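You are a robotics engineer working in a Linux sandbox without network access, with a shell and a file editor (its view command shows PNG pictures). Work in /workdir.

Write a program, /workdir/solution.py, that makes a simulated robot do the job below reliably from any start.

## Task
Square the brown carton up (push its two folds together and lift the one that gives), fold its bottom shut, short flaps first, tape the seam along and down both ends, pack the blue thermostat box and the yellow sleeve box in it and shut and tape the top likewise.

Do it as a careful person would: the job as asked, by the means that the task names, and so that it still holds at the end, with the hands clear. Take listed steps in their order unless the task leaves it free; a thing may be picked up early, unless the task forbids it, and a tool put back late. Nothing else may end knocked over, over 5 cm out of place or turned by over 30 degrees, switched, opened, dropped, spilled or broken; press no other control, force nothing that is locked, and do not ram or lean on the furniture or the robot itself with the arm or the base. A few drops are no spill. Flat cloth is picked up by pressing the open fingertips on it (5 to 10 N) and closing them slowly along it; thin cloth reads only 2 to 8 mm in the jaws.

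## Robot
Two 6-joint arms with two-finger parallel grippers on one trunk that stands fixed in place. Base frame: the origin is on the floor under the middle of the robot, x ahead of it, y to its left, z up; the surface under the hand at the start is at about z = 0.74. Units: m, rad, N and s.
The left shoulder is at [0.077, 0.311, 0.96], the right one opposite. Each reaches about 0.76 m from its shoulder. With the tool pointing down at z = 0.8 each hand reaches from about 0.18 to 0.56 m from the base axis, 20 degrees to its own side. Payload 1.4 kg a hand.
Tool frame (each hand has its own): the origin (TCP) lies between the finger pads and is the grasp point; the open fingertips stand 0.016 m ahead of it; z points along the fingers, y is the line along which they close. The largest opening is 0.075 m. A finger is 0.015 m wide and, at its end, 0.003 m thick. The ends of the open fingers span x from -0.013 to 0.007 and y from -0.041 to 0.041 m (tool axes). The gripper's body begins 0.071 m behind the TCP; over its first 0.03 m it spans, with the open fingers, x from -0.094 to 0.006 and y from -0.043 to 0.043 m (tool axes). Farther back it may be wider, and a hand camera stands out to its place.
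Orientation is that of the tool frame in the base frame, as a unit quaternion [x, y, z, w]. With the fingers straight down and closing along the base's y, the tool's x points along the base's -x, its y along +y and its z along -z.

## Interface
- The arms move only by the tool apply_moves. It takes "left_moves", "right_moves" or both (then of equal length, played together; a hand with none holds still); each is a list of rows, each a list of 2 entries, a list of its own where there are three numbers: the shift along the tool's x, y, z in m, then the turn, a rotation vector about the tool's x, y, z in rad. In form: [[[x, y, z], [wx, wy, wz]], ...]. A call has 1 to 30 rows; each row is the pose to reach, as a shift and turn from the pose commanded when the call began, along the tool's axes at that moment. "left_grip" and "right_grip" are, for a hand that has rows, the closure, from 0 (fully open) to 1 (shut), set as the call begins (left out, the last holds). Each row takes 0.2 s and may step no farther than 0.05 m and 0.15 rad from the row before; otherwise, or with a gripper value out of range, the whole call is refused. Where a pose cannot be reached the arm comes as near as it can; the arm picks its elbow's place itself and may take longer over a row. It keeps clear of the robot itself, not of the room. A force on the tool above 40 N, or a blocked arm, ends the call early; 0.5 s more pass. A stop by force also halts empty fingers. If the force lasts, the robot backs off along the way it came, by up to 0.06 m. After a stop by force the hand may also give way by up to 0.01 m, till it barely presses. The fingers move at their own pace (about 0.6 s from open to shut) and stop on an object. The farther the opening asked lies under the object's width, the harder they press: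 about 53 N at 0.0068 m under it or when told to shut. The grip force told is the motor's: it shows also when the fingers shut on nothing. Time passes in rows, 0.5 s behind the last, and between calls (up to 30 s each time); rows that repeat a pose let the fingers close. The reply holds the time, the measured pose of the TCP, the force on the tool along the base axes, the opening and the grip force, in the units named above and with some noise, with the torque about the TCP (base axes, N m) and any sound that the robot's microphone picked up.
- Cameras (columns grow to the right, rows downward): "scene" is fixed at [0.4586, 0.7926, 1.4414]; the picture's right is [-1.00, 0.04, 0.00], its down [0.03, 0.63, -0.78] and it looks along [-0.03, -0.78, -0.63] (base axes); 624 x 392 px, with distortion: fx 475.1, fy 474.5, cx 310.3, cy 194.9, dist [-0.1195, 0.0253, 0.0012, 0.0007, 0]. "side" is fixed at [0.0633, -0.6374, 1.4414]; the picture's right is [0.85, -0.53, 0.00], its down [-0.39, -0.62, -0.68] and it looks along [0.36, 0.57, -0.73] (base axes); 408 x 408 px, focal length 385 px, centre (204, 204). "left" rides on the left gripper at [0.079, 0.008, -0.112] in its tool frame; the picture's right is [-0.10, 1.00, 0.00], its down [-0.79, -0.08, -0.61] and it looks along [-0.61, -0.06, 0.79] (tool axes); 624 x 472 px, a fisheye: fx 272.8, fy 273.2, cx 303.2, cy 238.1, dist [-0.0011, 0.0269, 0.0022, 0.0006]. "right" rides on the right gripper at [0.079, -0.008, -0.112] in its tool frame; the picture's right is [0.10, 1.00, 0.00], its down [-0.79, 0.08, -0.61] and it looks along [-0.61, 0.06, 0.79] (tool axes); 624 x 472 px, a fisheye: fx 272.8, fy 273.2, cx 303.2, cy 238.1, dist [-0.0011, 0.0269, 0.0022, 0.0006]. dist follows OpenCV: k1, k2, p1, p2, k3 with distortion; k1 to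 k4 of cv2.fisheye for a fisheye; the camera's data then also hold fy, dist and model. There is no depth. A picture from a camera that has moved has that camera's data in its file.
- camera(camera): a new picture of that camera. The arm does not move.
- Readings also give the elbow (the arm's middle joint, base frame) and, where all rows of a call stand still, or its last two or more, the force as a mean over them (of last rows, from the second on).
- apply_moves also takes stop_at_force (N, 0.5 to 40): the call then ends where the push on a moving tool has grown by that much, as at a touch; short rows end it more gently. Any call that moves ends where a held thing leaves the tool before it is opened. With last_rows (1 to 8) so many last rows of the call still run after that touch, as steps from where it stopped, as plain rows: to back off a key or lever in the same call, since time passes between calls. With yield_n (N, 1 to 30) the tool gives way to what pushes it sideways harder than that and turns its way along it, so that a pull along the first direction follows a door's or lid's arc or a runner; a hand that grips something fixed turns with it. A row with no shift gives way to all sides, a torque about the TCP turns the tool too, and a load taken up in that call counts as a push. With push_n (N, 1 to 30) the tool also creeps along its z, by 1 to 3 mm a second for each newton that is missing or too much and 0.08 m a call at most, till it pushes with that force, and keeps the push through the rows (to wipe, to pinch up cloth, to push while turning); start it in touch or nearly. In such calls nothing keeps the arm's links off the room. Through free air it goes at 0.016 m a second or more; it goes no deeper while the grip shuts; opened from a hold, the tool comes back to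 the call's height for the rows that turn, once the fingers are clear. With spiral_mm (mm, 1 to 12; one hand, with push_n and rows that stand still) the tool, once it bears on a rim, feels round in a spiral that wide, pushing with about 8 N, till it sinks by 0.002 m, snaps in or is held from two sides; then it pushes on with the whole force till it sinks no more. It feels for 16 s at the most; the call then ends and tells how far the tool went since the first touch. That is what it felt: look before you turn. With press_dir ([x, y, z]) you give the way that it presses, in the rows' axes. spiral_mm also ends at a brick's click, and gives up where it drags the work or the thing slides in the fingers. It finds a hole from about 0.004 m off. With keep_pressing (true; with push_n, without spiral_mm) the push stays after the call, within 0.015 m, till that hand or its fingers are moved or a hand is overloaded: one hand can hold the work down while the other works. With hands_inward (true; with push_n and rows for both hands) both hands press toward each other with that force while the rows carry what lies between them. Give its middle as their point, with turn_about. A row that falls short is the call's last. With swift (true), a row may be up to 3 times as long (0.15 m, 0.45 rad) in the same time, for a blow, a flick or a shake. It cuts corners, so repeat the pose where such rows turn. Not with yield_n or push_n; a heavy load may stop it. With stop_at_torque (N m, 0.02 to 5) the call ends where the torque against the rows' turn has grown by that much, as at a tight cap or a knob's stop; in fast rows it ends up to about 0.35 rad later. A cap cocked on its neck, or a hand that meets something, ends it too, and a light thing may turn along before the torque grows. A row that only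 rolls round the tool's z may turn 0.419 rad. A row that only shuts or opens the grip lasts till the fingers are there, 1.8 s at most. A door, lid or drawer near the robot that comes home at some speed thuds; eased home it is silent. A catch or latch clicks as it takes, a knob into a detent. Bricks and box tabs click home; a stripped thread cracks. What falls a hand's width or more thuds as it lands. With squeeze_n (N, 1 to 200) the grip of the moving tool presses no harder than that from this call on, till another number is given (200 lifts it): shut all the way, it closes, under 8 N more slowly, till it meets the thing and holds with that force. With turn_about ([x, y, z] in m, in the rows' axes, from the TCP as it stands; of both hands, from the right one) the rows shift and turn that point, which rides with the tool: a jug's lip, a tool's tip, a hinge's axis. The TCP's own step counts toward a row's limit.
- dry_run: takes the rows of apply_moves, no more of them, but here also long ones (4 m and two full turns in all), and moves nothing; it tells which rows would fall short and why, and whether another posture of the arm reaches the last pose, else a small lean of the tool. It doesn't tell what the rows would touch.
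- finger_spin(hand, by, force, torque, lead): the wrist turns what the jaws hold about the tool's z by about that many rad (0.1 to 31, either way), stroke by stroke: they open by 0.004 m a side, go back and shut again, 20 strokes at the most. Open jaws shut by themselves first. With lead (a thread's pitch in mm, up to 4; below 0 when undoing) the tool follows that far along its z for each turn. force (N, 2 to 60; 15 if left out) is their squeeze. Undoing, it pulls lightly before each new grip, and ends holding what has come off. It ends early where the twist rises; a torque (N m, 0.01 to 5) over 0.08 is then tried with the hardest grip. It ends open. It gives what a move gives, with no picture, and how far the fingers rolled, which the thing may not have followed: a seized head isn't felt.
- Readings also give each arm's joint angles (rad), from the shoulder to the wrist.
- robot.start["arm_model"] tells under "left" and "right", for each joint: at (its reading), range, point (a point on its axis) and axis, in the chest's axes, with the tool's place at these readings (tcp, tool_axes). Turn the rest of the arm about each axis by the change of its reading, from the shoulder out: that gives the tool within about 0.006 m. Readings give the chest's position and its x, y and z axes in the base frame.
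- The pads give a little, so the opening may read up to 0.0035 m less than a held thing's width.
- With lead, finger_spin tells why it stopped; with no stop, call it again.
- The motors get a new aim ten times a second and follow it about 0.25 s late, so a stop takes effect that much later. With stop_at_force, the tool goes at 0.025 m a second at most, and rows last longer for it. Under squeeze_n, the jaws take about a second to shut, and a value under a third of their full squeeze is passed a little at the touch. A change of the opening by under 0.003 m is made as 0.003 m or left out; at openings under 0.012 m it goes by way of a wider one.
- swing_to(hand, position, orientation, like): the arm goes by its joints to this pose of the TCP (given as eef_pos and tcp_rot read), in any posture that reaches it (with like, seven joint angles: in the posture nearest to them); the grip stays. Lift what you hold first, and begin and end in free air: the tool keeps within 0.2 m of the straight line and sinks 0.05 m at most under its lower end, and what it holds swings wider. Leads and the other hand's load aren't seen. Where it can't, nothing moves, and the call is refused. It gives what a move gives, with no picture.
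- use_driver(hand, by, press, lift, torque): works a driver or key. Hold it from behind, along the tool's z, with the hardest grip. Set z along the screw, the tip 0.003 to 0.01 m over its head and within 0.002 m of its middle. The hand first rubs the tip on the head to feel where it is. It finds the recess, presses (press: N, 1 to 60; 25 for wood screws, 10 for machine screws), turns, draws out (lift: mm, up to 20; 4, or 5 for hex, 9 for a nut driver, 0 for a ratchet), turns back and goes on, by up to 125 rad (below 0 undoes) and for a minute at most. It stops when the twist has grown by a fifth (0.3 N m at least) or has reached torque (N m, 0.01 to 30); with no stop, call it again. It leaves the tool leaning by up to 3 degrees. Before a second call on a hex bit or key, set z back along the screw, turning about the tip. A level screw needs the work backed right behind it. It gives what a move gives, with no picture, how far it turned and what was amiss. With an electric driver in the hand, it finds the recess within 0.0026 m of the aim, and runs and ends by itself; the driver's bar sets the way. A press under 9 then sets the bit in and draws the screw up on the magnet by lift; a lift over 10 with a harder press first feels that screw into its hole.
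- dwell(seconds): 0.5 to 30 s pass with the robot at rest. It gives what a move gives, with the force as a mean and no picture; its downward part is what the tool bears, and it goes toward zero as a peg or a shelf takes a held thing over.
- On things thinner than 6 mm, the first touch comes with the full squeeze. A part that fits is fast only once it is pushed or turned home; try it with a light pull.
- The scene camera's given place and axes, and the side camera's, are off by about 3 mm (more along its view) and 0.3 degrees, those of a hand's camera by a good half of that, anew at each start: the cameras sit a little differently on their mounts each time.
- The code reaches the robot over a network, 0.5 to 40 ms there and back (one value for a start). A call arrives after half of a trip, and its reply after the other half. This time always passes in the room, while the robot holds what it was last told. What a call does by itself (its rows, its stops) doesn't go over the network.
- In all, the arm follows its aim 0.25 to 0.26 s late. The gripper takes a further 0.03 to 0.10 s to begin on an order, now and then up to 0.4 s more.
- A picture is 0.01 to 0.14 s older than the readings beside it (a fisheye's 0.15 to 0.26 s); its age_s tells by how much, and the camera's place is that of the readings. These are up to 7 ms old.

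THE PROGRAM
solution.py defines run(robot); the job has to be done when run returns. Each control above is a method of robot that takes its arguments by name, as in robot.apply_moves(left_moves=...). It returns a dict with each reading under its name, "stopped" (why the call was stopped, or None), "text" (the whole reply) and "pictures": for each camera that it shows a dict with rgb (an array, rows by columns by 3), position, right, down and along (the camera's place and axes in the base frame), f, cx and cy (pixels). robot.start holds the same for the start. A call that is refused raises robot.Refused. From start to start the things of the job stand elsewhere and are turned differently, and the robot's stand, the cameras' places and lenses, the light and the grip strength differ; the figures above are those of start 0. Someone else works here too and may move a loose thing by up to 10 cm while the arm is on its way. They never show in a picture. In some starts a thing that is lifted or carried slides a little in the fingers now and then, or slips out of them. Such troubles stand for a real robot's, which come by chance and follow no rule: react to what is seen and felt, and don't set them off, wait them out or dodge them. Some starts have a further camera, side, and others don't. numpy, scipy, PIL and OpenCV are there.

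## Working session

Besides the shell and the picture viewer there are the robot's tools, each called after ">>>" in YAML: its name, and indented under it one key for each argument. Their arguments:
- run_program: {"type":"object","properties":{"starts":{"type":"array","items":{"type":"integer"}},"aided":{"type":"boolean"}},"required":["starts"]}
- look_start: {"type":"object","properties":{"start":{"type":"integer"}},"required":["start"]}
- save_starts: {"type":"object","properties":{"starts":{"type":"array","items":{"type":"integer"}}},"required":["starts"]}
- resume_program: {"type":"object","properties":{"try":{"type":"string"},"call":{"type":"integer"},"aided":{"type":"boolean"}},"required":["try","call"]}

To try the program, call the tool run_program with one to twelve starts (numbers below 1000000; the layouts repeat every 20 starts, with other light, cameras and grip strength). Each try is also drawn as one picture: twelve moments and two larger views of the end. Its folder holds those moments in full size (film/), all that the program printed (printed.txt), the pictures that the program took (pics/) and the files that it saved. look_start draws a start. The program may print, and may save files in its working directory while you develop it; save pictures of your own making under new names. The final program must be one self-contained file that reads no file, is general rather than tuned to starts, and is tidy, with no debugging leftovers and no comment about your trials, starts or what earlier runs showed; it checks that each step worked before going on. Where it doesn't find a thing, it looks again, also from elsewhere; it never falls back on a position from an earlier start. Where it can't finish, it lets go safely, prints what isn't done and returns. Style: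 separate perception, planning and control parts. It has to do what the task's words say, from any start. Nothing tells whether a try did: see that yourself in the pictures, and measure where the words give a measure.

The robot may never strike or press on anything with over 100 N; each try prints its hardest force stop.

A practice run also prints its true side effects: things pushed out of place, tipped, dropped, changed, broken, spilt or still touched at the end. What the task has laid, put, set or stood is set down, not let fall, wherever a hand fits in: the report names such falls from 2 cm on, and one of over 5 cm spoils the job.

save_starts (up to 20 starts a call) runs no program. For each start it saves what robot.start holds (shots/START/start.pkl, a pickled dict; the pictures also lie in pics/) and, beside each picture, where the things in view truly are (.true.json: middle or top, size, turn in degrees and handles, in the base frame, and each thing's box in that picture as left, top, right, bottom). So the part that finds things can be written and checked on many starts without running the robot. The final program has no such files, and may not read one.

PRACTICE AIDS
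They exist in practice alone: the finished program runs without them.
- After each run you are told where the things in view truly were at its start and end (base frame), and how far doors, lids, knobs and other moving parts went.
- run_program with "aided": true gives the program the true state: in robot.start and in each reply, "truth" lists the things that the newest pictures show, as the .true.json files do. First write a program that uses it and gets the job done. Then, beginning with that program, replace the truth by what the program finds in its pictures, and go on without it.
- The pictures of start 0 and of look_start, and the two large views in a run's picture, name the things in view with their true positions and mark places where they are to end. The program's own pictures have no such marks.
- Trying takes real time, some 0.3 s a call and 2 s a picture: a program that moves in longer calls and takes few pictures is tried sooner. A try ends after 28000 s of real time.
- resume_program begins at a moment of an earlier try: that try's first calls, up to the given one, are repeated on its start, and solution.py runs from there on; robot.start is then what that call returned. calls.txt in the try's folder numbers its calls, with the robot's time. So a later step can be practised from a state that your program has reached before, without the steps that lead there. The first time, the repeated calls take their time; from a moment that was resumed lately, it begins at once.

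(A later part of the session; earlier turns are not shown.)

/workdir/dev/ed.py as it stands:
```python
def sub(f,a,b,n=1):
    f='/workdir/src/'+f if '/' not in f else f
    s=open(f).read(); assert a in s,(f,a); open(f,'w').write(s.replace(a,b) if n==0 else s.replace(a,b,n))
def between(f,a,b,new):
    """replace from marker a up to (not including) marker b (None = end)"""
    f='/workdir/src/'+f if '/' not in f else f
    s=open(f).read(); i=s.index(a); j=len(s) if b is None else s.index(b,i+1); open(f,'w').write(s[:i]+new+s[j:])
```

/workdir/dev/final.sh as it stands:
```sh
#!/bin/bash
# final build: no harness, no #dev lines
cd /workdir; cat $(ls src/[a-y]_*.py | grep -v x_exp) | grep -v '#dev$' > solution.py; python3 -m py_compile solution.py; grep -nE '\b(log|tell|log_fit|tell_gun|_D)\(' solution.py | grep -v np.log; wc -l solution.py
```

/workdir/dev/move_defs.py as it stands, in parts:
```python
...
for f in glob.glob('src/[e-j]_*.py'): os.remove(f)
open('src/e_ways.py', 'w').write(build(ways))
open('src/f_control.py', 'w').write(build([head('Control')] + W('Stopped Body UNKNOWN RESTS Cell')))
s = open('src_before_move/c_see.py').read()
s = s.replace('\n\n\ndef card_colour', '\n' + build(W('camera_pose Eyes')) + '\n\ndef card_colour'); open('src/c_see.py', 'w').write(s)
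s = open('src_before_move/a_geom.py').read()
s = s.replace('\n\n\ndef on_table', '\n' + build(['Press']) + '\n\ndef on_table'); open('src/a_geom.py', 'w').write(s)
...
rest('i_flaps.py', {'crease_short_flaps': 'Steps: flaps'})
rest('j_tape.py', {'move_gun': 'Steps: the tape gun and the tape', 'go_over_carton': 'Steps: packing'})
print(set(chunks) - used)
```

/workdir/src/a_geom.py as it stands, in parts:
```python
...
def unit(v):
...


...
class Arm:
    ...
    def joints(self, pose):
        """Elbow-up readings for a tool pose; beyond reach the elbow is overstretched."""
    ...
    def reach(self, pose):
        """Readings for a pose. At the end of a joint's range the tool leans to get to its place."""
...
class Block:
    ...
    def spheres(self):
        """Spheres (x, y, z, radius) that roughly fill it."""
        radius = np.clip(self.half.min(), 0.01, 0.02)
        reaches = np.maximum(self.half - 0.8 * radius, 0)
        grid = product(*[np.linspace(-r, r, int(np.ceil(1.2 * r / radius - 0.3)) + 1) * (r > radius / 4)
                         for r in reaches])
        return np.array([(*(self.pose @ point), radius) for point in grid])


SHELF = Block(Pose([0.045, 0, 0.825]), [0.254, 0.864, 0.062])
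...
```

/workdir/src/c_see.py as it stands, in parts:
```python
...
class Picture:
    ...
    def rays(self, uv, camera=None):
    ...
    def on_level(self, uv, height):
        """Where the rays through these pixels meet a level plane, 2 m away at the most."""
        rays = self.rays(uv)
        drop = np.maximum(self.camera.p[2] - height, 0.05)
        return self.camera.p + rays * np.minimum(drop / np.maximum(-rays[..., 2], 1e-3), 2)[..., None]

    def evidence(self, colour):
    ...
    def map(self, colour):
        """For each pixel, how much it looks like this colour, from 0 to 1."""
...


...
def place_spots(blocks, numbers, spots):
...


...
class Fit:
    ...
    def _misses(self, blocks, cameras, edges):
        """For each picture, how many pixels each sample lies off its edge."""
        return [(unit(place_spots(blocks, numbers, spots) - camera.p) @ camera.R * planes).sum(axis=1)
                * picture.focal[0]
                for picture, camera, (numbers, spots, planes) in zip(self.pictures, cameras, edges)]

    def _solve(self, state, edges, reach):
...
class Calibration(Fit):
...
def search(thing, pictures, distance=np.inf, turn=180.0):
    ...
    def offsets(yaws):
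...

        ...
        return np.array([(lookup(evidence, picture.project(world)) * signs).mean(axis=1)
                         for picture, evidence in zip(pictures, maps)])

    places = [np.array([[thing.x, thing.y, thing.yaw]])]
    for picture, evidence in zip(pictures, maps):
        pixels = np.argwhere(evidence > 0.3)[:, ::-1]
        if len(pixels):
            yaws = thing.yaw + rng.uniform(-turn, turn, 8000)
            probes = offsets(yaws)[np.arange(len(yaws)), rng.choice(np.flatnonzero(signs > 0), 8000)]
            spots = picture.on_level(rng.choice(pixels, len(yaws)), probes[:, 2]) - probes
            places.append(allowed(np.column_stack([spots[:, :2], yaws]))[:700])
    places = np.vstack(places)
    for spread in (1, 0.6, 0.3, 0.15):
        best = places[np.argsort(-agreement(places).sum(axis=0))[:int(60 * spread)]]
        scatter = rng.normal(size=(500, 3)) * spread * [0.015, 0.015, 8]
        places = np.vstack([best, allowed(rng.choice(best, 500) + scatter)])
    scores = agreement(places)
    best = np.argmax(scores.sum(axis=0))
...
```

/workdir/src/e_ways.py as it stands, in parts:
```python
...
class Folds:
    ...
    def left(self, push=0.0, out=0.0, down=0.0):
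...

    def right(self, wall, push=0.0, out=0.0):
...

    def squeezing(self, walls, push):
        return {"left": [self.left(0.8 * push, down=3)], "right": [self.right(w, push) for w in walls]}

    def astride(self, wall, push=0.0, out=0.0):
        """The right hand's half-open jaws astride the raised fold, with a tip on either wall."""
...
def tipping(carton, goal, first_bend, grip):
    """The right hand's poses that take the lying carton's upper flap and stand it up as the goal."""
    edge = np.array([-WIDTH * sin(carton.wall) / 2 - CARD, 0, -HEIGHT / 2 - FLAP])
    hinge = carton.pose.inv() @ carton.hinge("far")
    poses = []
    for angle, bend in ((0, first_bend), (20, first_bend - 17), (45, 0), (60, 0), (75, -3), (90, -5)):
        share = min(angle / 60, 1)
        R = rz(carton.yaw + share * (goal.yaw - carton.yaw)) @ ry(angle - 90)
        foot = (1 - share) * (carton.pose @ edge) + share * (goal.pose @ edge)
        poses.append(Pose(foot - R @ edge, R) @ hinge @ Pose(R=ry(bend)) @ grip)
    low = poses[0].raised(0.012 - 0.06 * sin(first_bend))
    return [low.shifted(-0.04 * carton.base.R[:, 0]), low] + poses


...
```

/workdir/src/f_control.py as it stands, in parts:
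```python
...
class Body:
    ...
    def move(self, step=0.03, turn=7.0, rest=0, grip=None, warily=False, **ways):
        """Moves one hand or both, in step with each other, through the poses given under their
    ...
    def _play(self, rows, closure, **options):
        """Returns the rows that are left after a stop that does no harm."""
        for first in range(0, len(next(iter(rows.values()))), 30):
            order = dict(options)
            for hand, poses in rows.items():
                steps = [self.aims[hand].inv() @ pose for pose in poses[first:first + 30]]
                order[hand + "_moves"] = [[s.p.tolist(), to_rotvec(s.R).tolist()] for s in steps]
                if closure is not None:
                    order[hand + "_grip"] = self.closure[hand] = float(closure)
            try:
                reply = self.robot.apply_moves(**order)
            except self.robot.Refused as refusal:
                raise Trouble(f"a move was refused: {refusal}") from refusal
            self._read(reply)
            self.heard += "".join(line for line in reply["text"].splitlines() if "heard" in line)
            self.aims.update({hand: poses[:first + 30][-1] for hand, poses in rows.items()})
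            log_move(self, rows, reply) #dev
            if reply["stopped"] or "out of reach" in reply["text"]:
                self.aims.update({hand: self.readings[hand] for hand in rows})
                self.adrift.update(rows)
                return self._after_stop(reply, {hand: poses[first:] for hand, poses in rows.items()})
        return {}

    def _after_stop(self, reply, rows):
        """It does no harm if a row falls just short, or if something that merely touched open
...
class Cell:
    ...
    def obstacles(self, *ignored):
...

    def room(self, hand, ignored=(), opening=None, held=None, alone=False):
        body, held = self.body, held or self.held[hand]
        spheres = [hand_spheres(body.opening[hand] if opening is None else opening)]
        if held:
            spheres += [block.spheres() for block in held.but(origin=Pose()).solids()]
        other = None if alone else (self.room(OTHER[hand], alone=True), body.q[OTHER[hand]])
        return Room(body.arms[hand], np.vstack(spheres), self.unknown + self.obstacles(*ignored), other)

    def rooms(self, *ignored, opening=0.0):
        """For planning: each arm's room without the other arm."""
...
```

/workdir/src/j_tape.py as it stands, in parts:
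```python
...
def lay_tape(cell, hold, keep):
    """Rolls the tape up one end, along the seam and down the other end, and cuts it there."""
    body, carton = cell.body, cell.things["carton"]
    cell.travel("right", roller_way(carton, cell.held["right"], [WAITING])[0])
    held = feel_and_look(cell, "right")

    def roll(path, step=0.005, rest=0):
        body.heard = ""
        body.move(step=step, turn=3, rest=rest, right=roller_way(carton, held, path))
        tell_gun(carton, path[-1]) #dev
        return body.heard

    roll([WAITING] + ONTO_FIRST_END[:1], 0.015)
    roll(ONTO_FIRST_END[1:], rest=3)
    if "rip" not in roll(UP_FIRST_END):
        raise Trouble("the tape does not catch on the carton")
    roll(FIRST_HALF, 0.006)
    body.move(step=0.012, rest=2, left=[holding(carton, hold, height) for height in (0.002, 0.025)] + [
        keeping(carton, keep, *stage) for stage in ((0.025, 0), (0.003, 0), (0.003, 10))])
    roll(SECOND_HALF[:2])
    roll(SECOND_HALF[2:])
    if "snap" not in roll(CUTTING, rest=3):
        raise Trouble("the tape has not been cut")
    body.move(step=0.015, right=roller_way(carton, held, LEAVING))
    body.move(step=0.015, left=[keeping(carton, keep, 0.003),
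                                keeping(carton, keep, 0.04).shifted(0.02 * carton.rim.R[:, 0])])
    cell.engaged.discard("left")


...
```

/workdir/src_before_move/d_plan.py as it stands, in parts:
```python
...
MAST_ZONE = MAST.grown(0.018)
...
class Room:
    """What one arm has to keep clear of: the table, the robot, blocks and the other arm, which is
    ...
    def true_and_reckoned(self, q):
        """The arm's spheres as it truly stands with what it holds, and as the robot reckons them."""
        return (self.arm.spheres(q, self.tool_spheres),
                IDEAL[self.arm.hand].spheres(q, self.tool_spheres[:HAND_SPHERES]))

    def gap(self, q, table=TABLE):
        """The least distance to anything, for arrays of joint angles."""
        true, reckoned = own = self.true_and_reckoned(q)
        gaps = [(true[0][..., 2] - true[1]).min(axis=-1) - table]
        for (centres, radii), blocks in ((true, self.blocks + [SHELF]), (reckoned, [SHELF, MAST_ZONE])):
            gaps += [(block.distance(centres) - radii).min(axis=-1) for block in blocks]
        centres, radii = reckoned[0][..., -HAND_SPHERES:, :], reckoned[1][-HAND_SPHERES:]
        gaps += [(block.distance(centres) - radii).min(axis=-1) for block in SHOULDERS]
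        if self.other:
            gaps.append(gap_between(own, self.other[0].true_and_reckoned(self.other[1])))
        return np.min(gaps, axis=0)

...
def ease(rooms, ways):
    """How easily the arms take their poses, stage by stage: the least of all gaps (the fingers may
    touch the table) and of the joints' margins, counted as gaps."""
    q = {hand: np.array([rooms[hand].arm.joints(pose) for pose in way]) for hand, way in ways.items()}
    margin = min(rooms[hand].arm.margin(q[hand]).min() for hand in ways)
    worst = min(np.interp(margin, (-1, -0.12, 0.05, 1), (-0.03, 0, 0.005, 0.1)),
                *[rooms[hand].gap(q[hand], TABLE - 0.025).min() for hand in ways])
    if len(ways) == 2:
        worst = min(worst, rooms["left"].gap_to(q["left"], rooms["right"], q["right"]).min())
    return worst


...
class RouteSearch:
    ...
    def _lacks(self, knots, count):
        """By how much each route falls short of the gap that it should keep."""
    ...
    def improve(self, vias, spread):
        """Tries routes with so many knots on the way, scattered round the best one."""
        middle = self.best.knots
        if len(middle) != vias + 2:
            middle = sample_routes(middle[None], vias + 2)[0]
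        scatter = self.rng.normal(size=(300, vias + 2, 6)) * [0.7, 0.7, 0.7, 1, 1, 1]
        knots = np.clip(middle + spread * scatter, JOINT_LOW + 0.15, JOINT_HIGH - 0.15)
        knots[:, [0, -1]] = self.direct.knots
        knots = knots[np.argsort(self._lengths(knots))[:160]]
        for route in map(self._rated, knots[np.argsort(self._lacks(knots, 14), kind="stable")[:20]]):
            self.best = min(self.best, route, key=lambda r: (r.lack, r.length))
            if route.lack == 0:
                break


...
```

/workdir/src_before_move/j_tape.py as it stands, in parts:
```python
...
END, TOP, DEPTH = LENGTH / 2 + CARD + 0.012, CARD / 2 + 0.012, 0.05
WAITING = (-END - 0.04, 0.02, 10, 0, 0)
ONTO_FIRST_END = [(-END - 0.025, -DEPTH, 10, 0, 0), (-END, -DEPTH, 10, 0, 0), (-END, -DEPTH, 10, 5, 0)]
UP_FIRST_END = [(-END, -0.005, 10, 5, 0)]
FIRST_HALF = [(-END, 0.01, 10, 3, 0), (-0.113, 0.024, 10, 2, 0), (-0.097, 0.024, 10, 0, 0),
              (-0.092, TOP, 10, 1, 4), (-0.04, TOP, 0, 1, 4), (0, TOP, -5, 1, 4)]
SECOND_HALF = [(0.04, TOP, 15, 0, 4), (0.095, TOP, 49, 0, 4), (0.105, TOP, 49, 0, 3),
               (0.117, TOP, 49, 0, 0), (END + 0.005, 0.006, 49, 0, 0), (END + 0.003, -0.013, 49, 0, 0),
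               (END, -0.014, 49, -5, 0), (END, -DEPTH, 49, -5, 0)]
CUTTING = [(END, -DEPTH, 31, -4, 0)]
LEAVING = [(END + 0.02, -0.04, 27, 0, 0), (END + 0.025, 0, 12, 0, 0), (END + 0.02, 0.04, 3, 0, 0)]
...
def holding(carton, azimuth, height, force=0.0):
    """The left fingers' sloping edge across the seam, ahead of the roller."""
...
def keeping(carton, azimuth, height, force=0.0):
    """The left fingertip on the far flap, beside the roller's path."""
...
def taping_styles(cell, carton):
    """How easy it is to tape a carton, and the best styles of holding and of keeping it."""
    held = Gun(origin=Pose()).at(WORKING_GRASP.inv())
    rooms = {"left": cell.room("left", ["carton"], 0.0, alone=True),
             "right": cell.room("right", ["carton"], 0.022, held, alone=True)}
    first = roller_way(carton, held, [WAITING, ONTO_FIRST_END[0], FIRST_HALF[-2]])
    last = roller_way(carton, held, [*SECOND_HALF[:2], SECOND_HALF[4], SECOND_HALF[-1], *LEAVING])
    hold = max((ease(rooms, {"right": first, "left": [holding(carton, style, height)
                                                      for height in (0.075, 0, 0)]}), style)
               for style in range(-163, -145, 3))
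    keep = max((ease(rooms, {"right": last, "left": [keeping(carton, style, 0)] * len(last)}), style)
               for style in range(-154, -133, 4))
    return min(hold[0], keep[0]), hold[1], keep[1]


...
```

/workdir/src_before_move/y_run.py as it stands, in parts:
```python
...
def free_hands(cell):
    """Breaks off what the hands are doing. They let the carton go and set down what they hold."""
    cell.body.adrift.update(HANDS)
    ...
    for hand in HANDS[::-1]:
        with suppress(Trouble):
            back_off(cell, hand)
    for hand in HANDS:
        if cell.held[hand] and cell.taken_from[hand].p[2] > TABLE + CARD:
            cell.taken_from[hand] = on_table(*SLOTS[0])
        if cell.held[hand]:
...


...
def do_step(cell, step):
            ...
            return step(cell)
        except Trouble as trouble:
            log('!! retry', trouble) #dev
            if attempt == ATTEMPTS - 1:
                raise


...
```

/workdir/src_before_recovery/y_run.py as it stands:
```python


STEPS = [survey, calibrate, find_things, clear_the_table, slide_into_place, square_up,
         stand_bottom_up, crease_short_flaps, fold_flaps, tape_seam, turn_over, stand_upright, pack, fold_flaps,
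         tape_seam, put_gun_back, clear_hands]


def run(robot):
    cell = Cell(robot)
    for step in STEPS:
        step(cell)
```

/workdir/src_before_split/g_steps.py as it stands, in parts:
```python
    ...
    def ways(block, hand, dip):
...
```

```bash
cd /workdir && python3 - <<'E'
exec(open('dev/ed.py').read())
sub('a_geom.py', """        grid = product(*[np.linspace(-r, r, int(np.ceil(1.2 * r / radius - 0.3)) + 1) * (r > radius / 4)
                         for r in reaches])
""", """        counts = np.ceil(1.2 * reaches / radius - 0.3).astype(int) + 1
        grid = product(*[np.linspace(-r, r, n) * (n > 1) for r, n in zip(reaches, counts)])
""")
sub('c_see.py', """        return self.camera.p + rays * np.minimum(drop / np.maximum(-rays[..., 2], 1e-3), 2)[..., None]
""", """        reach = np.minimum(drop / np.maximum(-rays[..., 2], 1e-3), 2)
        return self.camera.p + rays * reach[..., None]
""")
sub('c_see.py', """        return [(unit(place_spots(blocks, numbers, spots) - camera.p) @ camera.R * planes).sum(axis=1)
                * picture.focal[0]
                for picture, camera, (numbers, spots, planes) in zip(self.pictures, cameras, edges)]
""", """        misses = []
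        for picture, camera, (numbers, spots, planes) in zip(self.pictures, cameras, edges):
            sights = unit(place_spots(blocks, numbers, spots) - camera.p) @ camera.R
            misses.append((sights * planes).sum(axis=1) * picture.focal[0])
        return misses
""")
sub('c_see.py', """            probes = offsets(yaws)[np.arange(len(yaws)), rng.choice(np.flatnonzero(signs > 0), 8000)]
""", """            picks = rng.choice(np.flatnonzero(signs > 0), len(yaws))
            probes = offsets(yaws)[np.arange(len(yaws)), picks]
""")
sub('d_plan.py', '''"""The arm's spheres as it truly stands with what it holds, and as the robot reckons them."""''', '''"""The arm's spheres as it truly stands with its load, and as the robot reckons them."""''')
sub('d_plan.py', """        for (centres, radii), blocks in ((true, self.blocks + [SHELF]), (reckoned, [SHELF, MAST_ZONE])):
""", """        for (centres, radii), blocks in zip(own, (self.blocks + [SHELF], [SHELF, MAST_ZONE])):
""")
sub('d_plan.py', """    q = {hand: np.array([rooms[hand].arm.joints(pose) for pose in way]) for hand, way in ways.items()}
""", """    q = {hand: np.array([rooms[hand].arm.joints(pose) for pose in ways[hand]]) for hand in ways}
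""")
sub('d_plan.py', """        for route in map(self._rated, knots[np.argsort(self._lacks(knots, 14), kind="stable")[:20]]):
""", """        knots = knots[np.argsort(self._lacks(knots, 14), kind="stable")[:20]]
        for route in map(self._rated, knots):
""")
sub('e_ways.py', """        return {"left": [self.left(0.8 * push, down=3)], "right": [self.right(w, push) for w in walls]}
""", """        return {"left": [self.left(0.8 * push, down=3)],
                "right": [self.right(wall, push) for wall in walls]}
""")
sub('e_ways.py', """    poses = []
    for angle, bend in ((0, first_bend), (20, first_bend - 17), (45, 0), (60, 0), (75, -3), (90, -5)):
""", """    poses = []
    for angle, bend in zip((0, 20, 45, 60, 75, 90), (first_bend, first_bend - 17, 0, 0, -3, -5)):
""")
sub('e_ways.py', '''"""The right hand's poses that take the lying carton's upper flap and stand it up as the goal."""''', '''"""The right hand's poses that take the lying carton by its upper flap and stand it up."""''')
sub('e_ways.py', """ONTO_FIRST_END = [(-END - 0.025, -DEPTH, 10, 0, 0), (-END, -DEPTH, 10, 0, 0), (-END, -DEPTH, 10, 5, 0)]
""", """ONTO_FIRST_END = [(-END - 0.025, -DEPTH, 10, 0, 0), (-END, -DEPTH, 10, 0, 0),
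                  (-END, -DEPTH, 10, 5, 0)]
""")
sub('e_ways.py', """               (0.117, TOP, 49, 0, 0), (END + 0.005, 0.006, 49, 0, 0), (END + 0.003, -0.013, 49, 0, 0),
               (END, -0.014, 49, -5, 0), (END, -DEPTH, 49, -5, 0)]
""", """               (0.117, TOP, 49, 0, 0), (END + 0.005, 0.006, 49, 0, 0),
               (END + 0.003, -0.013, 49, 0, 0), (END, -0.014, 49, -5, 0), (END, -DEPTH, 49, -5, 0)]
""")
sub('e_ways.py', """    keep = max((ease(rooms, {"right": last, "left": [keeping(carton, style, 0)] * len(last)}), style)
               for style in range(-154, -133, 4))
""", """    keep = max((ease(rooms, {"right": last, "left": [keeping(carton, style, 0)]}), style)
               for style in range(-154, -133, 4))
""")
sub('f_control.py', """                return self._after_stop(reply, {hand: poses[first:] for hand, poses in rows.items()})
""", """                return self._after_stop(reply, {hand: rows[hand][first:] for hand in rows})
""")
sub('f_control.py', """        return Room(body.arms[hand], np.vstack(spheres), self.unknown + self.obstacles(*ignored), other)
""", """        blocks = self.unknown + self.obstacles(*ignored)
        return Room(body.arms[hand], np.vstack(spheres), blocks, other)
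""")
sub('j_tape.py', """    body.move(step=0.012, rest=2, left=[holding(carton, hold, height) for height in (0.002, 0.025)] + [
        keeping(carton, keep, *stage) for stage in ((0.025, 0), (0.003, 0), (0.003, 10))])
""", """    off_the_seam = [holding(carton, hold, height) for height in (0.002, 0.025)]
    beside_it = [keeping(carton, keep, *stage) for stage in ((0.025, 0), (0.003, 0), (0.003, 10))]
    body.move(step=0.012, rest=2, left=off_the_seam + beside_it)
""")
E
dev/build.sh -; (for k in 17 4; do OMP_NUM_THREADS=1 python3 dev/mock3.py $k & done; wait; for k in 7 10; do OMP_NUM_THREADS=1 python3 dev/mock3.py $k & done; wait); for k in 17 4 7 10; do diff <(sed 's/real=.*//' /tmp/mock/$k/log.txt) <(sed 's/real=.*//' /tmp/ref/$k.txt) | wc -l; done
dev/final.sh; awk 'length>100' solution.py
python3 - <<'E'
import ast,re,collections
s=open('/workdir/solution.py').read(); t=ast.parse(s)
cnt=collections.Counter(re.findall(r'[A-Za-z_]\w*',s))
names=set()
for n in ast.walk(t):
    if isinstance(n,(ast.FunctionDef,ast.ClassDef)): names.add(n.name)
    if isinstance(n,ast.Name) and isinstance(n.ctx,ast.Store): names.add(n.id)
    if isinstance(n,ast.Attribute) and isinstance(n.ctx,ast.Store): names.add(n.attr)
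print([n for n in names if cnt[n]<2])
# unused locals/args
for f in ast.walk(t):
    if isinstance(f,ast.FunctionDef):
        st={n.id for n in ast.walk(f) if isinstance(n,ast.Name) and isinstance(n.ctx,ast.Store)}|{a.arg for a in f.args.args}
        ld={n.id for n in ast.walk(f) if isinstance(n,ast.Name) and isinstance(n.ctx,ast.Load)}
        u=[x for x in st-ld if not x.startswith('_') and x!='self']
        if u: print(f.name,u)
E
```

```text
start 17 226 calls 677 s robot 27 s cpu {'margin': (0.05, 22), 'fixed': (0.012, 133, 'left'), 'arms': (0.013, 208)}
start 4 210 calls 613 s robot 29 s cpu {'margin': (0.02, 163), 'fixed': (-0.004, 168, 'left'), 'arms': (0.015, 98)}
start 10 213 calls 632 s robot 26 s cpu {'margin': (0.1, 160), 'fixed': (0.012, 120, 'left'), 'arms': (0.005, 88)}
start 7 227 calls 671 s robot 26 s cpu {'margin': (0.02, 92), 'fixed': (0.012, 133, 'left'), 'arms': (0.011, 208)}
0
0
0
0
2826 solution.py
['__matmul__']
_mounted_cameras ['further']
```

```bash
cd /workdir && ls runs | tail -8; d=$(ls -d runs/086*13*); ls $d | grep -v "^fit\|^step"; sed -n 150,160p $d/calls.txt | cut -c1-220; ls $d/pics | tail -5; ls $d/film; du -sh runs; df -h /workdir | tail -1; cat dev/pv
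```

```text
085_start20
086_start13
086_start14
086_start15
086_start18
086_start19
086_start2
086_start8
calls.txt
film
film.png
joints.txt
log.txt
pics
printed.txt
solution.py
150 239.3 s apply_moves
151 241.3 s apply_moves
152 241.3 s camera
153 245.9 s apply_moves
154 245.9 s camera
155 246.0 s camera
156 247.8 s apply_moves
157 249.9 s apply_moves
158 252.6 s apply_moves
159 255.3 s apply_moves
160 258.6 s apply_moves
539_scene.png
540_left.json
540_left.png
541_right.json
541_right.png
00_0s.png
01_241s.png
02_422s.png
03_583s.png
04_649s.png
05_688s.png
06_754s.png
07_789s.png
08_828s.png
09_862s.png
10_902s.png
11_925s.png
5.0G	runs
/dev/vda        252G  6.5G   75G   8% /
#!/bin/bash
# pv RUN call... -> v/a.png
R=$1; shift
/workdir/dev/sp <<EE
C=[int(c) for c in "$*".split()]
ims=[cv2.resize(cv2.imread(pic('$R',c)),(624,440)) for c in C]
for i,c in zip(ims,C): cv2.putText(i,str(c),(5,20),0,.7,(0,0,255),2)
while len(ims)%2 and len(ims)>1: ims.append(ims[0]*0)
cv2.imwrite('/workdir/v/a.png',np.vstack([np.hstack(ims[i:i+2]) for i in range(0,len(ims),2)]))
EE
```

```bash
cd /workdir && python3 - <<'E'
exec(open('dev/ed.py').read())
sub('y_run.py', """        with suppress(Trouble):
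            step(cell)


def run""", """        with suppress(Exception):
            step(cell)


def run""")
sub('y_run.py', """    except Trouble as trouble:
        print(f"Stopped, because {trouble}. Not done: {', '.join(to_do)}.")
""", """    except Exception as error:
        print(f"Stopped: {error}. Not done: {', '.join(to_do)}.")
""")
E
dev/final.sh; cp solution.py final_087.py
```

```text
2826 solution.py
```

>>> run_program:
  starts: [1000,1001,1003,1004,1005,1006,1007,1009]

```text
start 1000: the program ran to its end; ended at 789 s after 392 calls; force stops 0; side effects: none; picture: runs/087_start1000/film.png
truly, at the start (base frame, m): brown carton middle [0.388, -0.127, 0.742], turned -91.0 degrees; blue thermostat box middle [0.464, 0.097, 0.76], turned -64.0 degrees; brown carton inside top [0.344, -0.127, 0.818], turned -91.0 degrees; yellow sleeve box middle [0.576, 0.274, 0.76], turned 14.0 degrees; brown carton left bottom flap middle [0.304, -0.096, 0.748], turned to 0.0 degrees (shut 90.0, open 0.0); brown carton front bottom flap middle [0.3, -0.126, 0.742], turned to 0.0 degrees (shut 90.0, open 0.0); brown carton left wall middle [0.389, -0.097, 0.748], turned to 2.0 degrees (shut 90.0, open 0.0); brown carton back bottom flap middle [0.298, -0.276, 0.751], turned to 0.0 degrees (shut 90.0, open 0.0); brown carton left top flap middle [0.474, -0.098, 0.748], turned to 0.0 degrees (shut 90.0, open 0.0); brown carton back wall middle [0.387, -0.277, 0.751], turned to 178.0 degrees (shut 90.0, open 0.0); brown carton front top flap middle [0.477, -0.128, 0.742], turned to 0.0 degrees (shut 90.0, open 0.0); brown carton back top flap middle [0.476, -0.278, 0.751], turned to 0.0 degrees (shut 90.0, open 0.0)
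truly, at the end (base frame, m): brown carton middle [0.45, -0.059, 0.792], turned -54.0 degrees; red tape gun middle [0.495, -0.587, 0.769], turned 22.0 degrees; brown carton right top flap middle [0.429, -0.16, 0.839], turned to 89.8 degrees (shut 90.0, open 0.0); brown carton back wall middle [0.327, -0.151, 0.792], turned to 90.4 degrees (shut 90.0, open 0.0); brown carton back top flap middle [0.358, -0.128, 0.843], turned to 90.1 degrees (shut 90.0, open 0.0); brown carton right wall middle [0.452, -0.191, 0.792], turned to 89.6 degrees (shut 90.0, open 0.0); brown carton back bottom flap middle [0.358, -0.128, 0.742], turned to 90.0 degrees (shut 90.0, open 0.0); brown carton front top flap middle [0.419, -0.082, 0.843], turned to 90.1 degrees (shut 90.0, open 0.0)
truly, parts that move: brown carton left bottom flap turns from 90 (shut) to 0 (open) degrees: 0 at the start, 0 to 102.5 on the way, 89.7 at the end; brown carton front bottom flap turns from 90 (shut) to 0 (open) degrees: 0 at the start, -1.5 to 90.1 on the way, 90 at the end; brown carton left wall turns from 90 (shut) to 0 (open) degrees: 2 at the start, 2 to 131.5 on the way, 89.6 at the end; brown carton back bottom flap turns from 90 (shut) to 0 (open) degrees: 0 at the start, -23.6 to 90.1 on the way, 90 at the end; brown carton left top flap turns from 90 (shut) to 0 (open) degrees: 0 at the start, -1 to 98.3 on the way, 89.8 at the end; brown carton back wall turns from 90 (shut) to 0 (open) degrees: 178 at the start, 48.5 to 178 on the way, 90.4 at the end; brown carton front top flap turns from 90 (shut) to 0 (open) degrees: 0 at the start, -16.6 to 90.1 on the way, 90.1 at the end; brown carton back top flap turns from 90 (shut) to 0 (open) degrees: 0 at the start, -0.3 to 90.2 on the way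, 90.1 at the end

start 1001: the program ran to its end; ended at 796 s after 410 calls; force stops 0; side effects: none; picture: runs/087_start1001/film.png
truly, at the start (base frame, m): brown carton middle [0.388, -0.181, 0.742], turned -112.0 degrees; blue thermostat box middle [0.28, 0.009, 0.76], turned 9.0 degrees; brown carton inside top [0.347, -0.165, 0.818], turned -112.0 degrees; yellow sleeve box middle [0.542, 0.053, 0.76], turned -23.0 degrees; brown carton back bottom flap middle [0.25, -0.288, 0.751], turned to 0.0 degrees (shut 90.0, open 0.0); brown carton back wall middle [0.333, -0.32, 0.751], turned to 178.0 degrees (shut 90.0, open 0.0); brown carton front bottom flap middle [0.306, -0.148, 0.742], turned to 0.0 degrees (shut 90.0, open 0.0); brown carton left bottom flap middle [0.32, -0.122, 0.748], turned to 0.0 degrees (shut 90.0, open 0.0); brown carton left wall middle [0.399, -0.153, 0.748], turned to 2.0 degrees (shut 90.0, open 0.0); brown carton right bottom flap middle [0.243, -0.317, 0.744], turned to -0.0 degrees (shut 90.0, open 0.0); brown carton right wall middle [0.322, -0.349, 0.744], turned to 2.0 degrees (shut 90.0, open 0.0); brown carton back top flap middle [0.415, -0.353, 0.751], turned to 0.0 degrees (shut 90.0, open 0.0); brown carton front top flap middle [0.471, -0.214, 0.742], turned to 0.0 degrees (shut 90.0, open 0.0); brown carton left top flap middle [0.478, -0.184, 0.748], turned to 0.0 degrees (shut 90.0, open 0.0); brown carton right top flap middle [0.401, -0.38, 0.744], turned to -0.0 degrees (shut 90.0, open 0.0); leaflet middle [0.713, -0.307, 0.873], turned -95.0 degrees
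truly, at the end (base frame, m): brown carton middle [0.45, -0.06, 0.792], turned -57.0 degrees; red tape gun middle [0.436, -0.622, 0.769], turned -1.0 degrees; brown carton right top flap middle [0.423, -0.16, 0.839], turned to 89.9 degrees (shut 90.0, open 0.0); brown carton right wall middle [0.444, -0.191, 0.792], turned to 89.5 degrees (shut 90.0, open 0.0); brown carton back wall middle [0.322, -0.144, 0.792], turned to 90.5 degrees (shut 90.0, open 0.0); brown carton back top flap middle [0.354, -0.124, 0.843], turned to 90.2 degrees (shut 90.0, open 0.0); brown carton back bottom flap middle [0.354, -0.124, 0.742], turned to 90.0 degrees (shut 90.0, open 0.0); brown carton front top flap middle [0.418, -0.08, 0.843], turned to 89.9 degrees (shut 90.0, open 0.0)
truly, parts that move: brown carton back bottom flap turns from 90 (shut) to 0 (open) degrees: 0 at the start, -24 to 90.3 on the way, 90 at the end; brown carton back wall turns from 90 (shut) to 0 (open) degrees: 178 at the start, 48.2 to 178 on the way, 90.5 at the end; brown carton front bottom flap turns from 90 (shut) to 0 (open) degrees: 0 at the start, 0 to 90.3 on the way, 90 at the end; brown carton left bottom flap turns from 90 (shut) to 0 (open) degrees: 0 at the start, 0 to 102.2 on the way, 89.7 at the end; brown carton left wall turns from 90 (shut) to 0 (open) degrees: 2 at the start, 2 to 131.8 on the way, 89.5 at the end; brown carton right bottom flap turns from 90 (shut) to 0 (open) degrees: -0 at the start, -1 to 98.3 on the way, 89.7 at the end; brown carton right wall turns from 90 (shut) to 0 (open) degrees: 2 at the start, 2 to 131.8 on the way, 89.5 at the end; brown carton back top flap turns from 90 (shut) to 0 (open) degrees: 0 at the start, 0 to 90.3 on the way, 90.2 at the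 end

start 1003: the program ran to its end; ended at 891 s after 463 calls; force stops 1, the hardest at 40 N; side effects: none; picture: runs/087_start1003/film.png
truly, at the start (base frame, m): brown carton middle [0.402, -0.27, 0.742], turned -87.0 degrees; blue thermostat box middle [0.558, -0.058, 0.76], turned -14.0 degrees; brown carton inside top [0.358, -0.273, 0.818], turned -87.0 degrees; yellow sleeve box middle [0.393, -0.032, 0.76], turned 112.0 degrees; brown carton left bottom flap middle [0.316, -0.245, 0.748], turned to 0.0 degrees (shut 90.0, open 0.0); brown carton front bottom flap middle [0.314, -0.275, 0.742], turned to 0.0 degrees (shut 90.0, open 0.0); brown carton left wall middle [0.401, -0.24, 0.748], turned to 2.0 degrees (shut 90.0, open 0.0); brown carton back bottom flap middle [0.322, -0.425, 0.751], turned to 0.0 degrees (shut 90.0, open 0.0); brown carton back wall middle [0.411, -0.42, 0.751], turned to 178.0 degrees (shut 90.0, open 0.0); brown carton right bottom flap middle [0.328, -0.455, 0.744], turned to -0.0 degrees (shut 90.0, open 0.0); brown carton left top flap middle [0.486, -0.235, 0.748], turned to 0.0 degrees (shut 90.0, open 0.0); brown carton front top flap middle [0.491, -0.265, 0.742], turned to 0.0 degrees (shut 90.0, open 0.0); brown carton right wall middle [0.413, -0.45, 0.744], turned to 2.0 degrees (shut 90.0, open 0.0); brown carton back top flap middle [0.5, -0.415, 0.751], turned to 0.0 degrees (shut 90.0, open 0.0)
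truly, at the end (base frame, m): brown carton middle [0.449, -0.058, 0.792], turned -54.0 degrees; brown carton right top flap middle [0.427, -0.159, 0.839], turned to 89.9 degrees (shut 90.0, open 0.0); brown carton back wall middle [0.325, -0.149, 0.792], turned to 90.4 degrees (shut 90.0, open 0.0); brown carton back top flap middle [0.356, -0.126, 0.843], turned to 90.2 degrees (shut 90.0, open 0.0); brown carton right wall middle [0.45, -0.19, 0.792], turned to 89.6 degrees (shut 90.0, open 0.0); red tape gun middle [0.502, -0.714, 0.769], turned 0.0 degrees; brown carton back bottom flap middle [0.356, -0.126, 0.742], turned to 90.0 degrees (shut 90.0, open 0.0); brown carton front top flap middle [0.418, -0.08, 0.843], turned to 90.0 degrees (shut 90.0, open 0.0)
truly, parts that move: brown carton left bottom flap turns from 90 (shut) to 0 (open) degrees: 0 at the start, 0 to 104.1 on the way, 89.7 at the end; brown carton front bottom flap turns from 90 (shut) to 0 (open) degrees: 0 at the start, -1.5 to 90.3 on the way, 90 at the end; brown carton left wall turns from 90 (shut) to 0 (open) degrees: 2 at the start, 2 to 134.3 on the way, 89.6 at the end; brown carton back bottom flap turns from 90 (shut) to 0 (open) degrees: 0 at the start, -22.5 to 90.3 on the way, 90 at the end; brown carton back wall turns from 90 (shut) to 0 (open) degrees: 178 at the start, 45.7 to 178 on the way, 90.4 at the end; brown carton right bottom flap turns from 90 (shut) to 0 (open) degrees: -0 at the start, -1.6 to 98.8 on the way, 89.7 at the end; brown carton left top flap turns from 90 (shut) to 0 (open) degrees: 0 at the start, -1.4 to 98.1 on the way, 89.9 at the end; brown carton front top flap turns from 90 (shut) to 0 (open) degrees: 0 at the start, -25.8 to 90 on the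 way, 90 at the end

start 1004: the program ran to its end; ended at 852 s after 432 calls; force stops 0; side effects: none; picture: runs/087_start1004/film.png
truly, at the start (base frame, m): brown carton middle [0.314, -0.172, 0.742], turned -84.0 degrees; blue thermostat box middle [0.305, 0.028, 0.76], turned -161.0 degrees; brown carton inside top [0.27, -0.177, 0.818], turned -84.0 degrees; yellow sleeve box middle [0.371, 0.174, 0.76], turned 172.0 degrees; brown carton left wall middle [0.311, -0.142, 0.748], turned to 2.0 degrees (shut 90.0, open 0.0); brown carton left bottom flap middle [0.227, -0.151, 0.748], turned to 0.0 degrees (shut 90.0, open 0.0); brown carton front bottom flap middle [0.226, -0.181, 0.742], turned to 0.0 degrees (shut 90.0, open 0.0); brown carton left top flap middle [0.396, -0.133, 0.748], turned to 0.0 degrees (shut 90.0, open 0.0); brown carton front top flap middle [0.403, -0.163, 0.742], turned to 0.0 degrees (shut 90.0, open 0.0); brown carton back wall middle [0.33, -0.321, 0.751], turned to 178.0 degrees (shut 90.0, open 0.0); brown carton back bottom flap middle [0.241, -0.33, 0.751], turned to 0.0 degrees (shut 90.0, open 0.0); brown carton back top flap middle [0.418, -0.312, 0.751], turned to 0.0 degrees (shut 90.0, open 0.0); leaflet middle [0.586, -0.114, 0.873], turned -89.0 degrees
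truly, at the end (base frame, m): brown carton middle [0.417, -0.099, 0.792], turned -56.0 degrees; red tape gun middle [0.369, -0.591, 0.769], turned -11.0 degrees; brown carton right top flap middle [0.392, -0.199, 0.839], turned to 90.0 degrees (shut 90.0, open 0.0); brown carton back top flap middle [0.322, -0.165, 0.843], turned to 90.3 degrees (shut 90.0, open 0.0); brown carton right wall middle [0.413, -0.231, 0.792], turned to 89.5 degrees (shut 90.0, open 0.0); brown carton back wall middle [0.29, -0.186, 0.792], turned to 90.5 degrees (shut 90.0, open 0.0); brown carton front top flap middle [0.385, -0.12, 0.843], turned to 90.3 degrees (shut 90.0, open 0.0); brown carton left top flap middle [0.315, -0.086, 0.839], turned to 90.0 degrees (shut 90.0, open 0.0)
truly, parts that move: brown carton left wall turns from 90 (shut) to 0 (open) degrees: 2 at the start, 2 to 131.3 on the way, 89.5 at the end; brown carton left bottom flap turns from 90 (shut) to 0 (open) degrees: 0 at the start, -2.9 to 98.1 on the way, 89.7 at the end; brown carton front bottom flap turns from 90 (shut) to 0 (open) degrees: 0 at the start, -1.5 to 90.1 on the way, 90 at the end; brown carton left top flap turns from 90 (shut) to 0 (open) degrees: 0 at the start, -1.7 to 97.8 on the way, 90 at the end; brown carton front top flap turns from 90 (shut) to 0 (open) degrees: 0 at the start, -24.7 to 90.3 on the way, 90.3 at the end; brown carton back wall turns from 90 (shut) to 0 (open) degrees: 178 at the start, 48.7 to 178 on the way, 90.5 at the end; brown carton back bottom flap turns from 90 (shut) to 0 (open) degrees: 0 at the start, -31.5 to 90 on the way, 90 at the end; brown carton back top flap turns from 90 (shut) to 0 (open) degrees: 0 at the start, 0 to 90.3 on the way, 90.3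 at the end

start 1005: the program ran to its end; ended at 750 s after 367 calls; force stops 0; side effects: none; picture: runs/087_start1005/film.png
truly, at the start (base frame, m): brown carton middle [0.305, -0.254, 0.742], turned -86.0 degrees; blue thermostat box middle [0.45, -0.064, 0.76], turned 109.0 degrees; brown carton inside top [0.261, -0.257, 0.818], turned -86.0 degrees; yellow sleeve box middle [0.444, 0.124, 0.76], turned 3.0 degrees; brown carton left wall middle [0.303, -0.224, 0.748], turned to 2.0 degrees (shut 90.0, open 0.0); brown carton left bottom flap middle [0.218, -0.23, 0.748], turned to 0.0 degrees (shut 90.0, open 0.0); brown carton front bottom flap middle [0.217, -0.26, 0.742], turned to 0.0 degrees (shut 90.0, open 0.0); brown carton back wall middle [0.316, -0.403, 0.751], turned to 178.0 degrees (shut 90.0, open 0.0); brown carton left top flap middle [0.388, -0.217, 0.748], turned to 0.0 degrees (shut 90.0, open 0.0); brown carton front top flap middle [0.394, -0.247, 0.742], turned to 0.0 degrees (shut 90.0, open 0.0); brown carton back bottom flap middle [0.228, -0.41, 0.751], turned to 0.0 degrees (shut 90.0, open 0.0); brown carton right wall middle [0.318, -0.433, 0.744], turned to 2.0 degrees (shut 90.0, open 0.0); brown carton back top flap middle [0.405, -0.397, 0.751], turned to 0.0 degrees (shut 90.0, open 0.0); brown carton right bottom flap middle [0.234, -0.439, 0.744], turned to -0.0 degrees (shut 90.0, open 0.0); brown carton right top flap middle [0.403, -0.427, 0.744], turned to -0.0 degrees (shut 90.0, open 0.0); leaflet middle [0.653, -0.277, 0.873], turned -96.0 degrees
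truly, at the end (base frame, m): brown carton middle [0.449, -0.059, 0.792], turned -54.0 degrees; red tape gun middle [0.371, -0.629, 0.769], turned 20.0 degrees; brown carton right top flap middle [0.427, -0.161, 0.839], turned to 89.7 degrees (shut 90.0, open 0.0); brown carton back wall middle [0.325, -0.15, 0.792], turned to 90.5 degrees (shut 90.0, open 0.0); brown carton back top flap middle [0.356, -0.128, 0.843], turned to 89.9 degrees (shut 90.0, open 0.0); brown carton right wall middle [0.45, -0.191, 0.792], turned to 89.5 degrees (shut 90.0, open 0.0); brown carton back bottom flap middle [0.356, -0.128, 0.742], turned to 90.0 degrees (shut 90.0, open 0.0); brown carton front top flap middle [0.418, -0.082, 0.844], turned to 89.1 degrees (shut 90.0, open 0.0)
truly, parts that move: brown carton left wall turns from 90 (shut) to 0 (open) degrees: 2 at the start, 2 to 130.1 on the way, 89.5 at the end; brown carton left bottom flap turns from 90 (shut) to 0 (open) degrees: 0 at the start, 0 to 99.9 on the way, 89.7 at the end; brown carton front bottom flap turns from 90 (shut) to 0 (open) degrees: 0 at the start, -1.5 to 90.2 on the way, 90 at the end; brown carton back wall turns from 90 (shut) to 0 (open) degrees: 178 at the start, 49.9 to 178 on the way, 90.5 at the end; brown carton left top flap turns from 90 (shut) to 0 (open) degrees: 0 at the start, -1.4 to 98.1 on the way, 89.7 at the end; brown carton front top flap turns from 90 (shut) to 0 (open) degrees: 0 at the start, -22.2 to 89.1 on the way, 89.1 at the end; brown carton back bottom flap turns from 90 (shut) to 0 (open) degrees: 0 at the start, -22.7 to 90.1 on the way, 90 at the end; brown carton right wall turns from 90 (shut) to 0 (open) degrees: 2 at the start, 2 to 130.1 on the way, 89.5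 at the end

start 1006: the program ran to its end; ended at 855 s after 446 calls; force stops 0; side effects: none; picture: runs/087_start1006/film.png
truly, at the start (base frame, m): brown carton middle [0.445, -0.155, 0.742], turned -90.0 degrees; blue thermostat box middle [0.519, 0.013, 0.76], turned -16.0 degrees; brown carton inside top [0.4, -0.155, 0.818], turned -90.0 degrees; yellow sleeve box middle [0.487, 0.176, 0.76], turned 1.0 degrees; brown carton back bottom flap middle [0.356, -0.305, 0.751], turned to 0.0 degrees (shut 90.0, open 0.0); brown carton front bottom flap middle [0.356, -0.155, 0.742], turned to 0.0 degrees (shut 90.0, open 0.0); brown carton left bottom flap middle [0.36, -0.125, 0.748], turned to 0.0 degrees (shut 90.0, open 0.0); brown carton back wall middle [0.445, -0.305, 0.751], turned to 178.0 degrees (shut 90.0, open 0.0); brown carton left wall middle [0.445, -0.125, 0.748], turned to 2.0 degrees (shut 90.0, open 0.0); brown carton left top flap middle [0.53, -0.125, 0.748], turned to 0.0 degrees (shut 90.0, open 0.0); brown carton back top flap middle [0.534, -0.305, 0.751], turned to 0.0 degrees (shut 90.0, open 0.0); brown carton front top flap middle [0.534, -0.155, 0.742], turned to 0.0 degrees (shut 90.0, open 0.0)
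truly, at the end (base frame, m): brown carton middle [0.449, -0.06, 0.792], turned -57.0 degrees; red tape gun middle [0.478, -0.594, 0.769], turned 10.0 degrees; brown carton right top flap middle [0.423, -0.16, 0.839], turned to 89.9 degrees (shut 90.0, open 0.0); brown carton right wall middle [0.444, -0.192, 0.792], turned to 89.6 degrees (shut 90.0, open 0.0); brown carton back wall middle [0.321, -0.145, 0.792], turned to 90.4 degrees (shut 90.0, open 0.0); brown carton back top flap middle [0.353, -0.124, 0.843], turned to 90.2 degrees (shut 90.0, open 0.0); brown carton back bottom flap middle [0.353, -0.124, 0.742], turned to 90.0 degrees (shut 90.0, open 0.0); brown carton front top flap middle [0.417, -0.081, 0.843], turned to 90.2 degrees (shut 90.0, open 0.0)
truly, parts that move: brown carton back bottom flap turns from 90 (shut) to 0 (open) degrees: 0 at the start, -23 to 90.3 on the way, 90 at the end; brown carton front bottom flap turns from 90 (shut) to 0 (open) degrees: 0 at the start, -1.5 to 90.3 on the way, 90 at the end; brown carton left bottom flap turns from 90 (shut) to 0 (open) degrees: 0 at the start, 0 to 101.6 on the way, 89.7 at the end; brown carton back wall turns from 90 (shut) to 0 (open) degrees: 178 at the start, 48.8 to 178 on the way, 90.4 at the end; brown carton left wall turns from 90 (shut) to 0 (open) degrees: 2 at the start, 2 to 131.2 on the way, 89.6 at the end; brown carton left top flap turns from 90 (shut) to 0 (open) degrees: 0 at the start, -1.4 to 98.2 on the way, 89.9 at the end; brown carton back top flap turns from 90 (shut) to 0 (open) degrees: 0 at the start, -0.4 to 90.2 on the way, 90.2 at the end; brown carton front top flap turns from 90 (shut) to 0 (open) degrees: 0 at the start, -20.2 to 90.2 on the way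, 90.2 at the end

start 1007: the program ran to its end; ended at 865 s after 438 calls; force stops 0; side effects: none; picture: runs/087_start1007/film.png
truly, at the start (base frame, m): brown carton middle [0.381, -0.248, 0.742], turned -60.0 degrees; blue thermostat box middle [0.63, -0.067, 0.76], turned -34.0 degrees; brown carton inside top [0.342, -0.271, 0.818], turned -60.0 degrees; yellow sleeve box middle [0.441, -0.027, 0.76], turned 6.0 degrees; brown carton left bottom flap middle [0.292, -0.265, 0.748], turned to 0.0 degrees (shut 90.0, open 0.0); brown carton left wall middle [0.365, -0.222, 0.748], turned to 2.0 degrees (shut 90.0, open 0.0); brown carton front bottom flap middle [0.304, -0.293, 0.742], turned to 0.0 degrees (shut 90.0, open 0.0); brown carton left top flap middle [0.439, -0.18, 0.748], turned to 0.0 degrees (shut 90.0, open 0.0); brown carton front top flap middle [0.457, -0.204, 0.742], turned to 0.0 degrees (shut 90.0, open 0.0); brown carton back bottom flap middle [0.379, -0.423, 0.751], turned to 0.0 degrees (shut 90.0, open 0.0); brown carton back wall middle [0.456, -0.378, 0.751], turned to 178.0 degrees (shut 90.0, open 0.0); brown carton right bottom flap middle [0.397, -0.447, 0.744], turned to -0.0 degrees (shut 90.0, open 0.0); brown carton back top flap middle [0.533, -0.334, 0.751], turned to 0.0 degrees (shut 90.0, open 0.0)
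truly, at the end (base frame, m): brown carton middle [0.451, -0.057, 0.792], turned -53.0 degrees; brown carton right top flap middle [0.43, -0.159, 0.839], turned to 90.0 degrees (shut 90.0, open 0.0); brown carton back wall middle [0.328, -0.15, 0.792], turned to 90.4 degrees (shut 90.0, open 0.0); brown carton back top flap middle [0.359, -0.127, 0.843], turned to 90.3 degrees (shut 90.0, open 0.0); brown carton right wall middle [0.453, -0.189, 0.792], turned to 89.6 degrees (shut 90.0, open 0.0); red tape gun middle [0.512, -0.658, 0.769], turned -1.0 degrees; brown carton back bottom flap middle [0.359, -0.127, 0.742], turned to 90.0 degrees (shut 90.0, open 0.0); brown carton front top flap middle [0.42, -0.08, 0.843], turned to 90.3 degrees (shut 90.0, open 0.0)
truly, parts that move: brown carton left bottom flap turns from 90 (shut) to 0 (open) degrees: 0 at the start, 0 to 101.7 on the way, 89.7 at the end; brown carton left wall turns from 90 (shut) to 0 (open) degrees: 2 at the start, 2 to 131.8 on the way, 89.6 at the end; brown carton front bottom flap turns from 90 (shut) to 0 (open) degrees: 0 at the start, -0.7 to 90 on the way, 90 at the end; brown carton left top flap turns from 90 (shut) to 0 (open) degrees: 0 at the start, -1.2 to 98.1 on the way, 90 at the end; brown carton front top flap turns from 90 (shut) to 0 (open) degrees: 0 at the start, -15.6 to 90.3 on the way, 90.3 at the end; brown carton back bottom flap turns from 90 (shut) to 0 (open) degrees: 0 at the start, -23 to 90 on the way, 90 at the end; brown carton back wall turns from 90 (shut) to 0 (open) degrees: 178 at the start, 48.2 to 178 on the way, 90.4 at the end; brown carton right bottom flap turns from 90 (shut) to 0 (open) degrees: -0 at the start, -1.5 to 97 on the way, 89.7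 at the end

start 1009: the program ran to its end; ended at 806 s after 420 calls; force stops 0; side effects: none; picture: runs/087_start1009/film.png
truly, at the start (base frame, m): brown carton middle [0.445, -0.155, 0.742], turned -90.0 degrees; blue thermostat box middle [0.429, 0.009, 0.76], turned -180.0 degrees; brown carton inside top [0.4, -0.155, 0.818], turned -90.0 degrees; yellow sleeve box middle [0.477, 0.167, 0.76], turned 83.0 degrees; brown carton back bottom flap middle [0.356, -0.305, 0.751], turned to 0.0 degrees (shut 90.0, open 0.0); brown carton back wall middle [0.445, -0.305, 0.751], turned to 178.0 degrees (shut 90.0, open 0.0); brown carton front bottom flap middle [0.356, -0.155, 0.742], turned to 0.0 degrees (shut 90.0, open 0.0); brown carton left bottom flap middle [0.36, -0.125, 0.748], turned to 0.0 degrees (shut 90.0, open 0.0); brown carton left wall middle [0.445, -0.125, 0.748], turned to 2.0 degrees (shut 90.0, open 0.0); brown carton back top flap middle [0.534, -0.305, 0.751], turned to 0.0 degrees (shut 90.0, open 0.0); brown carton front top flap middle [0.534, -0.155, 0.742], turned to 0.0 degrees (shut 90.0, open 0.0); brown carton left top flap middle [0.53, -0.125, 0.748], turned to 0.0 degrees (shut 90.0, open 0.0); red tape gun middle [0.484, -0.591, 0.769], turned 10.0 degrees
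truly, at the end (base frame, m): brown carton middle [0.451, -0.076, 0.792], turned -56.0 degrees; red tape gun middle [0.483, -0.593, 0.769], turned 10.0 degrees; brown carton right top flap middle [0.426, -0.177, 0.839], turned to 90.0 degrees (shut 90.0, open 0.0); brown carton back wall middle [0.324, -0.162, 0.792], turned to 90.4 degrees (shut 90.0, open 0.0); brown carton back top flap middle [0.356, -0.141, 0.843], turned to 90.3 degrees (shut 90.0, open 0.0); brown carton right wall middle [0.447, -0.208, 0.792], turned to 89.6 degrees (shut 90.0, open 0.0); brown carton back bottom flap middle [0.356, -0.141, 0.742], turned to 90.0 degrees (shut 90.0, open 0.0); brown carton front top flap middle [0.419, -0.097, 0.843], turned to 90.3 degrees (shut 90.0, open 0.0); brown carton left top flap middle [0.35, -0.062, 0.839], turned to 90.0 degrees (shut 90.0, open 0.0)
truly, parts that move: brown carton back bottom flap turns from 90 (shut) to 0 (open) degrees: 0 at the start, -24 to 90.3 on the way, 90 at the end; brown carton back wall turns from 90 (shut) to 0 (open) degrees: 178 at the start, 46.7 to 178 on the way, 90.4 at the end; brown carton front bottom flap turns from 90 (shut) to 0 (open) degrees: 0 at the start, -0.4 to 90.3 on the way, 90 at the end; brown carton left bottom flap turns from 90 (shut) to 0 (open) degrees: 0 at the start, 0 to 104.2 on the way, 89.7 at the end; brown carton left wall turns from 90 (shut) to 0 (open) degrees: 2 at the start, 2 to 133.3 on the way, 89.6 at the end; brown carton back top flap turns from 90 (shut) to 0 (open) degrees: 0 at the start, 0 to 90.3 on the way, 90.3 at the end; brown carton front top flap turns from 90 (shut) to 0 (open) degrees: 0 at the start, -20.2 to 90.3 on the way, 90.3 at the end; brown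 carton left top flap turns from 90 (shut) to 0 (open) degrees: 0 at the start, -1.4 to 98.1 on the way, 90 at the end
```

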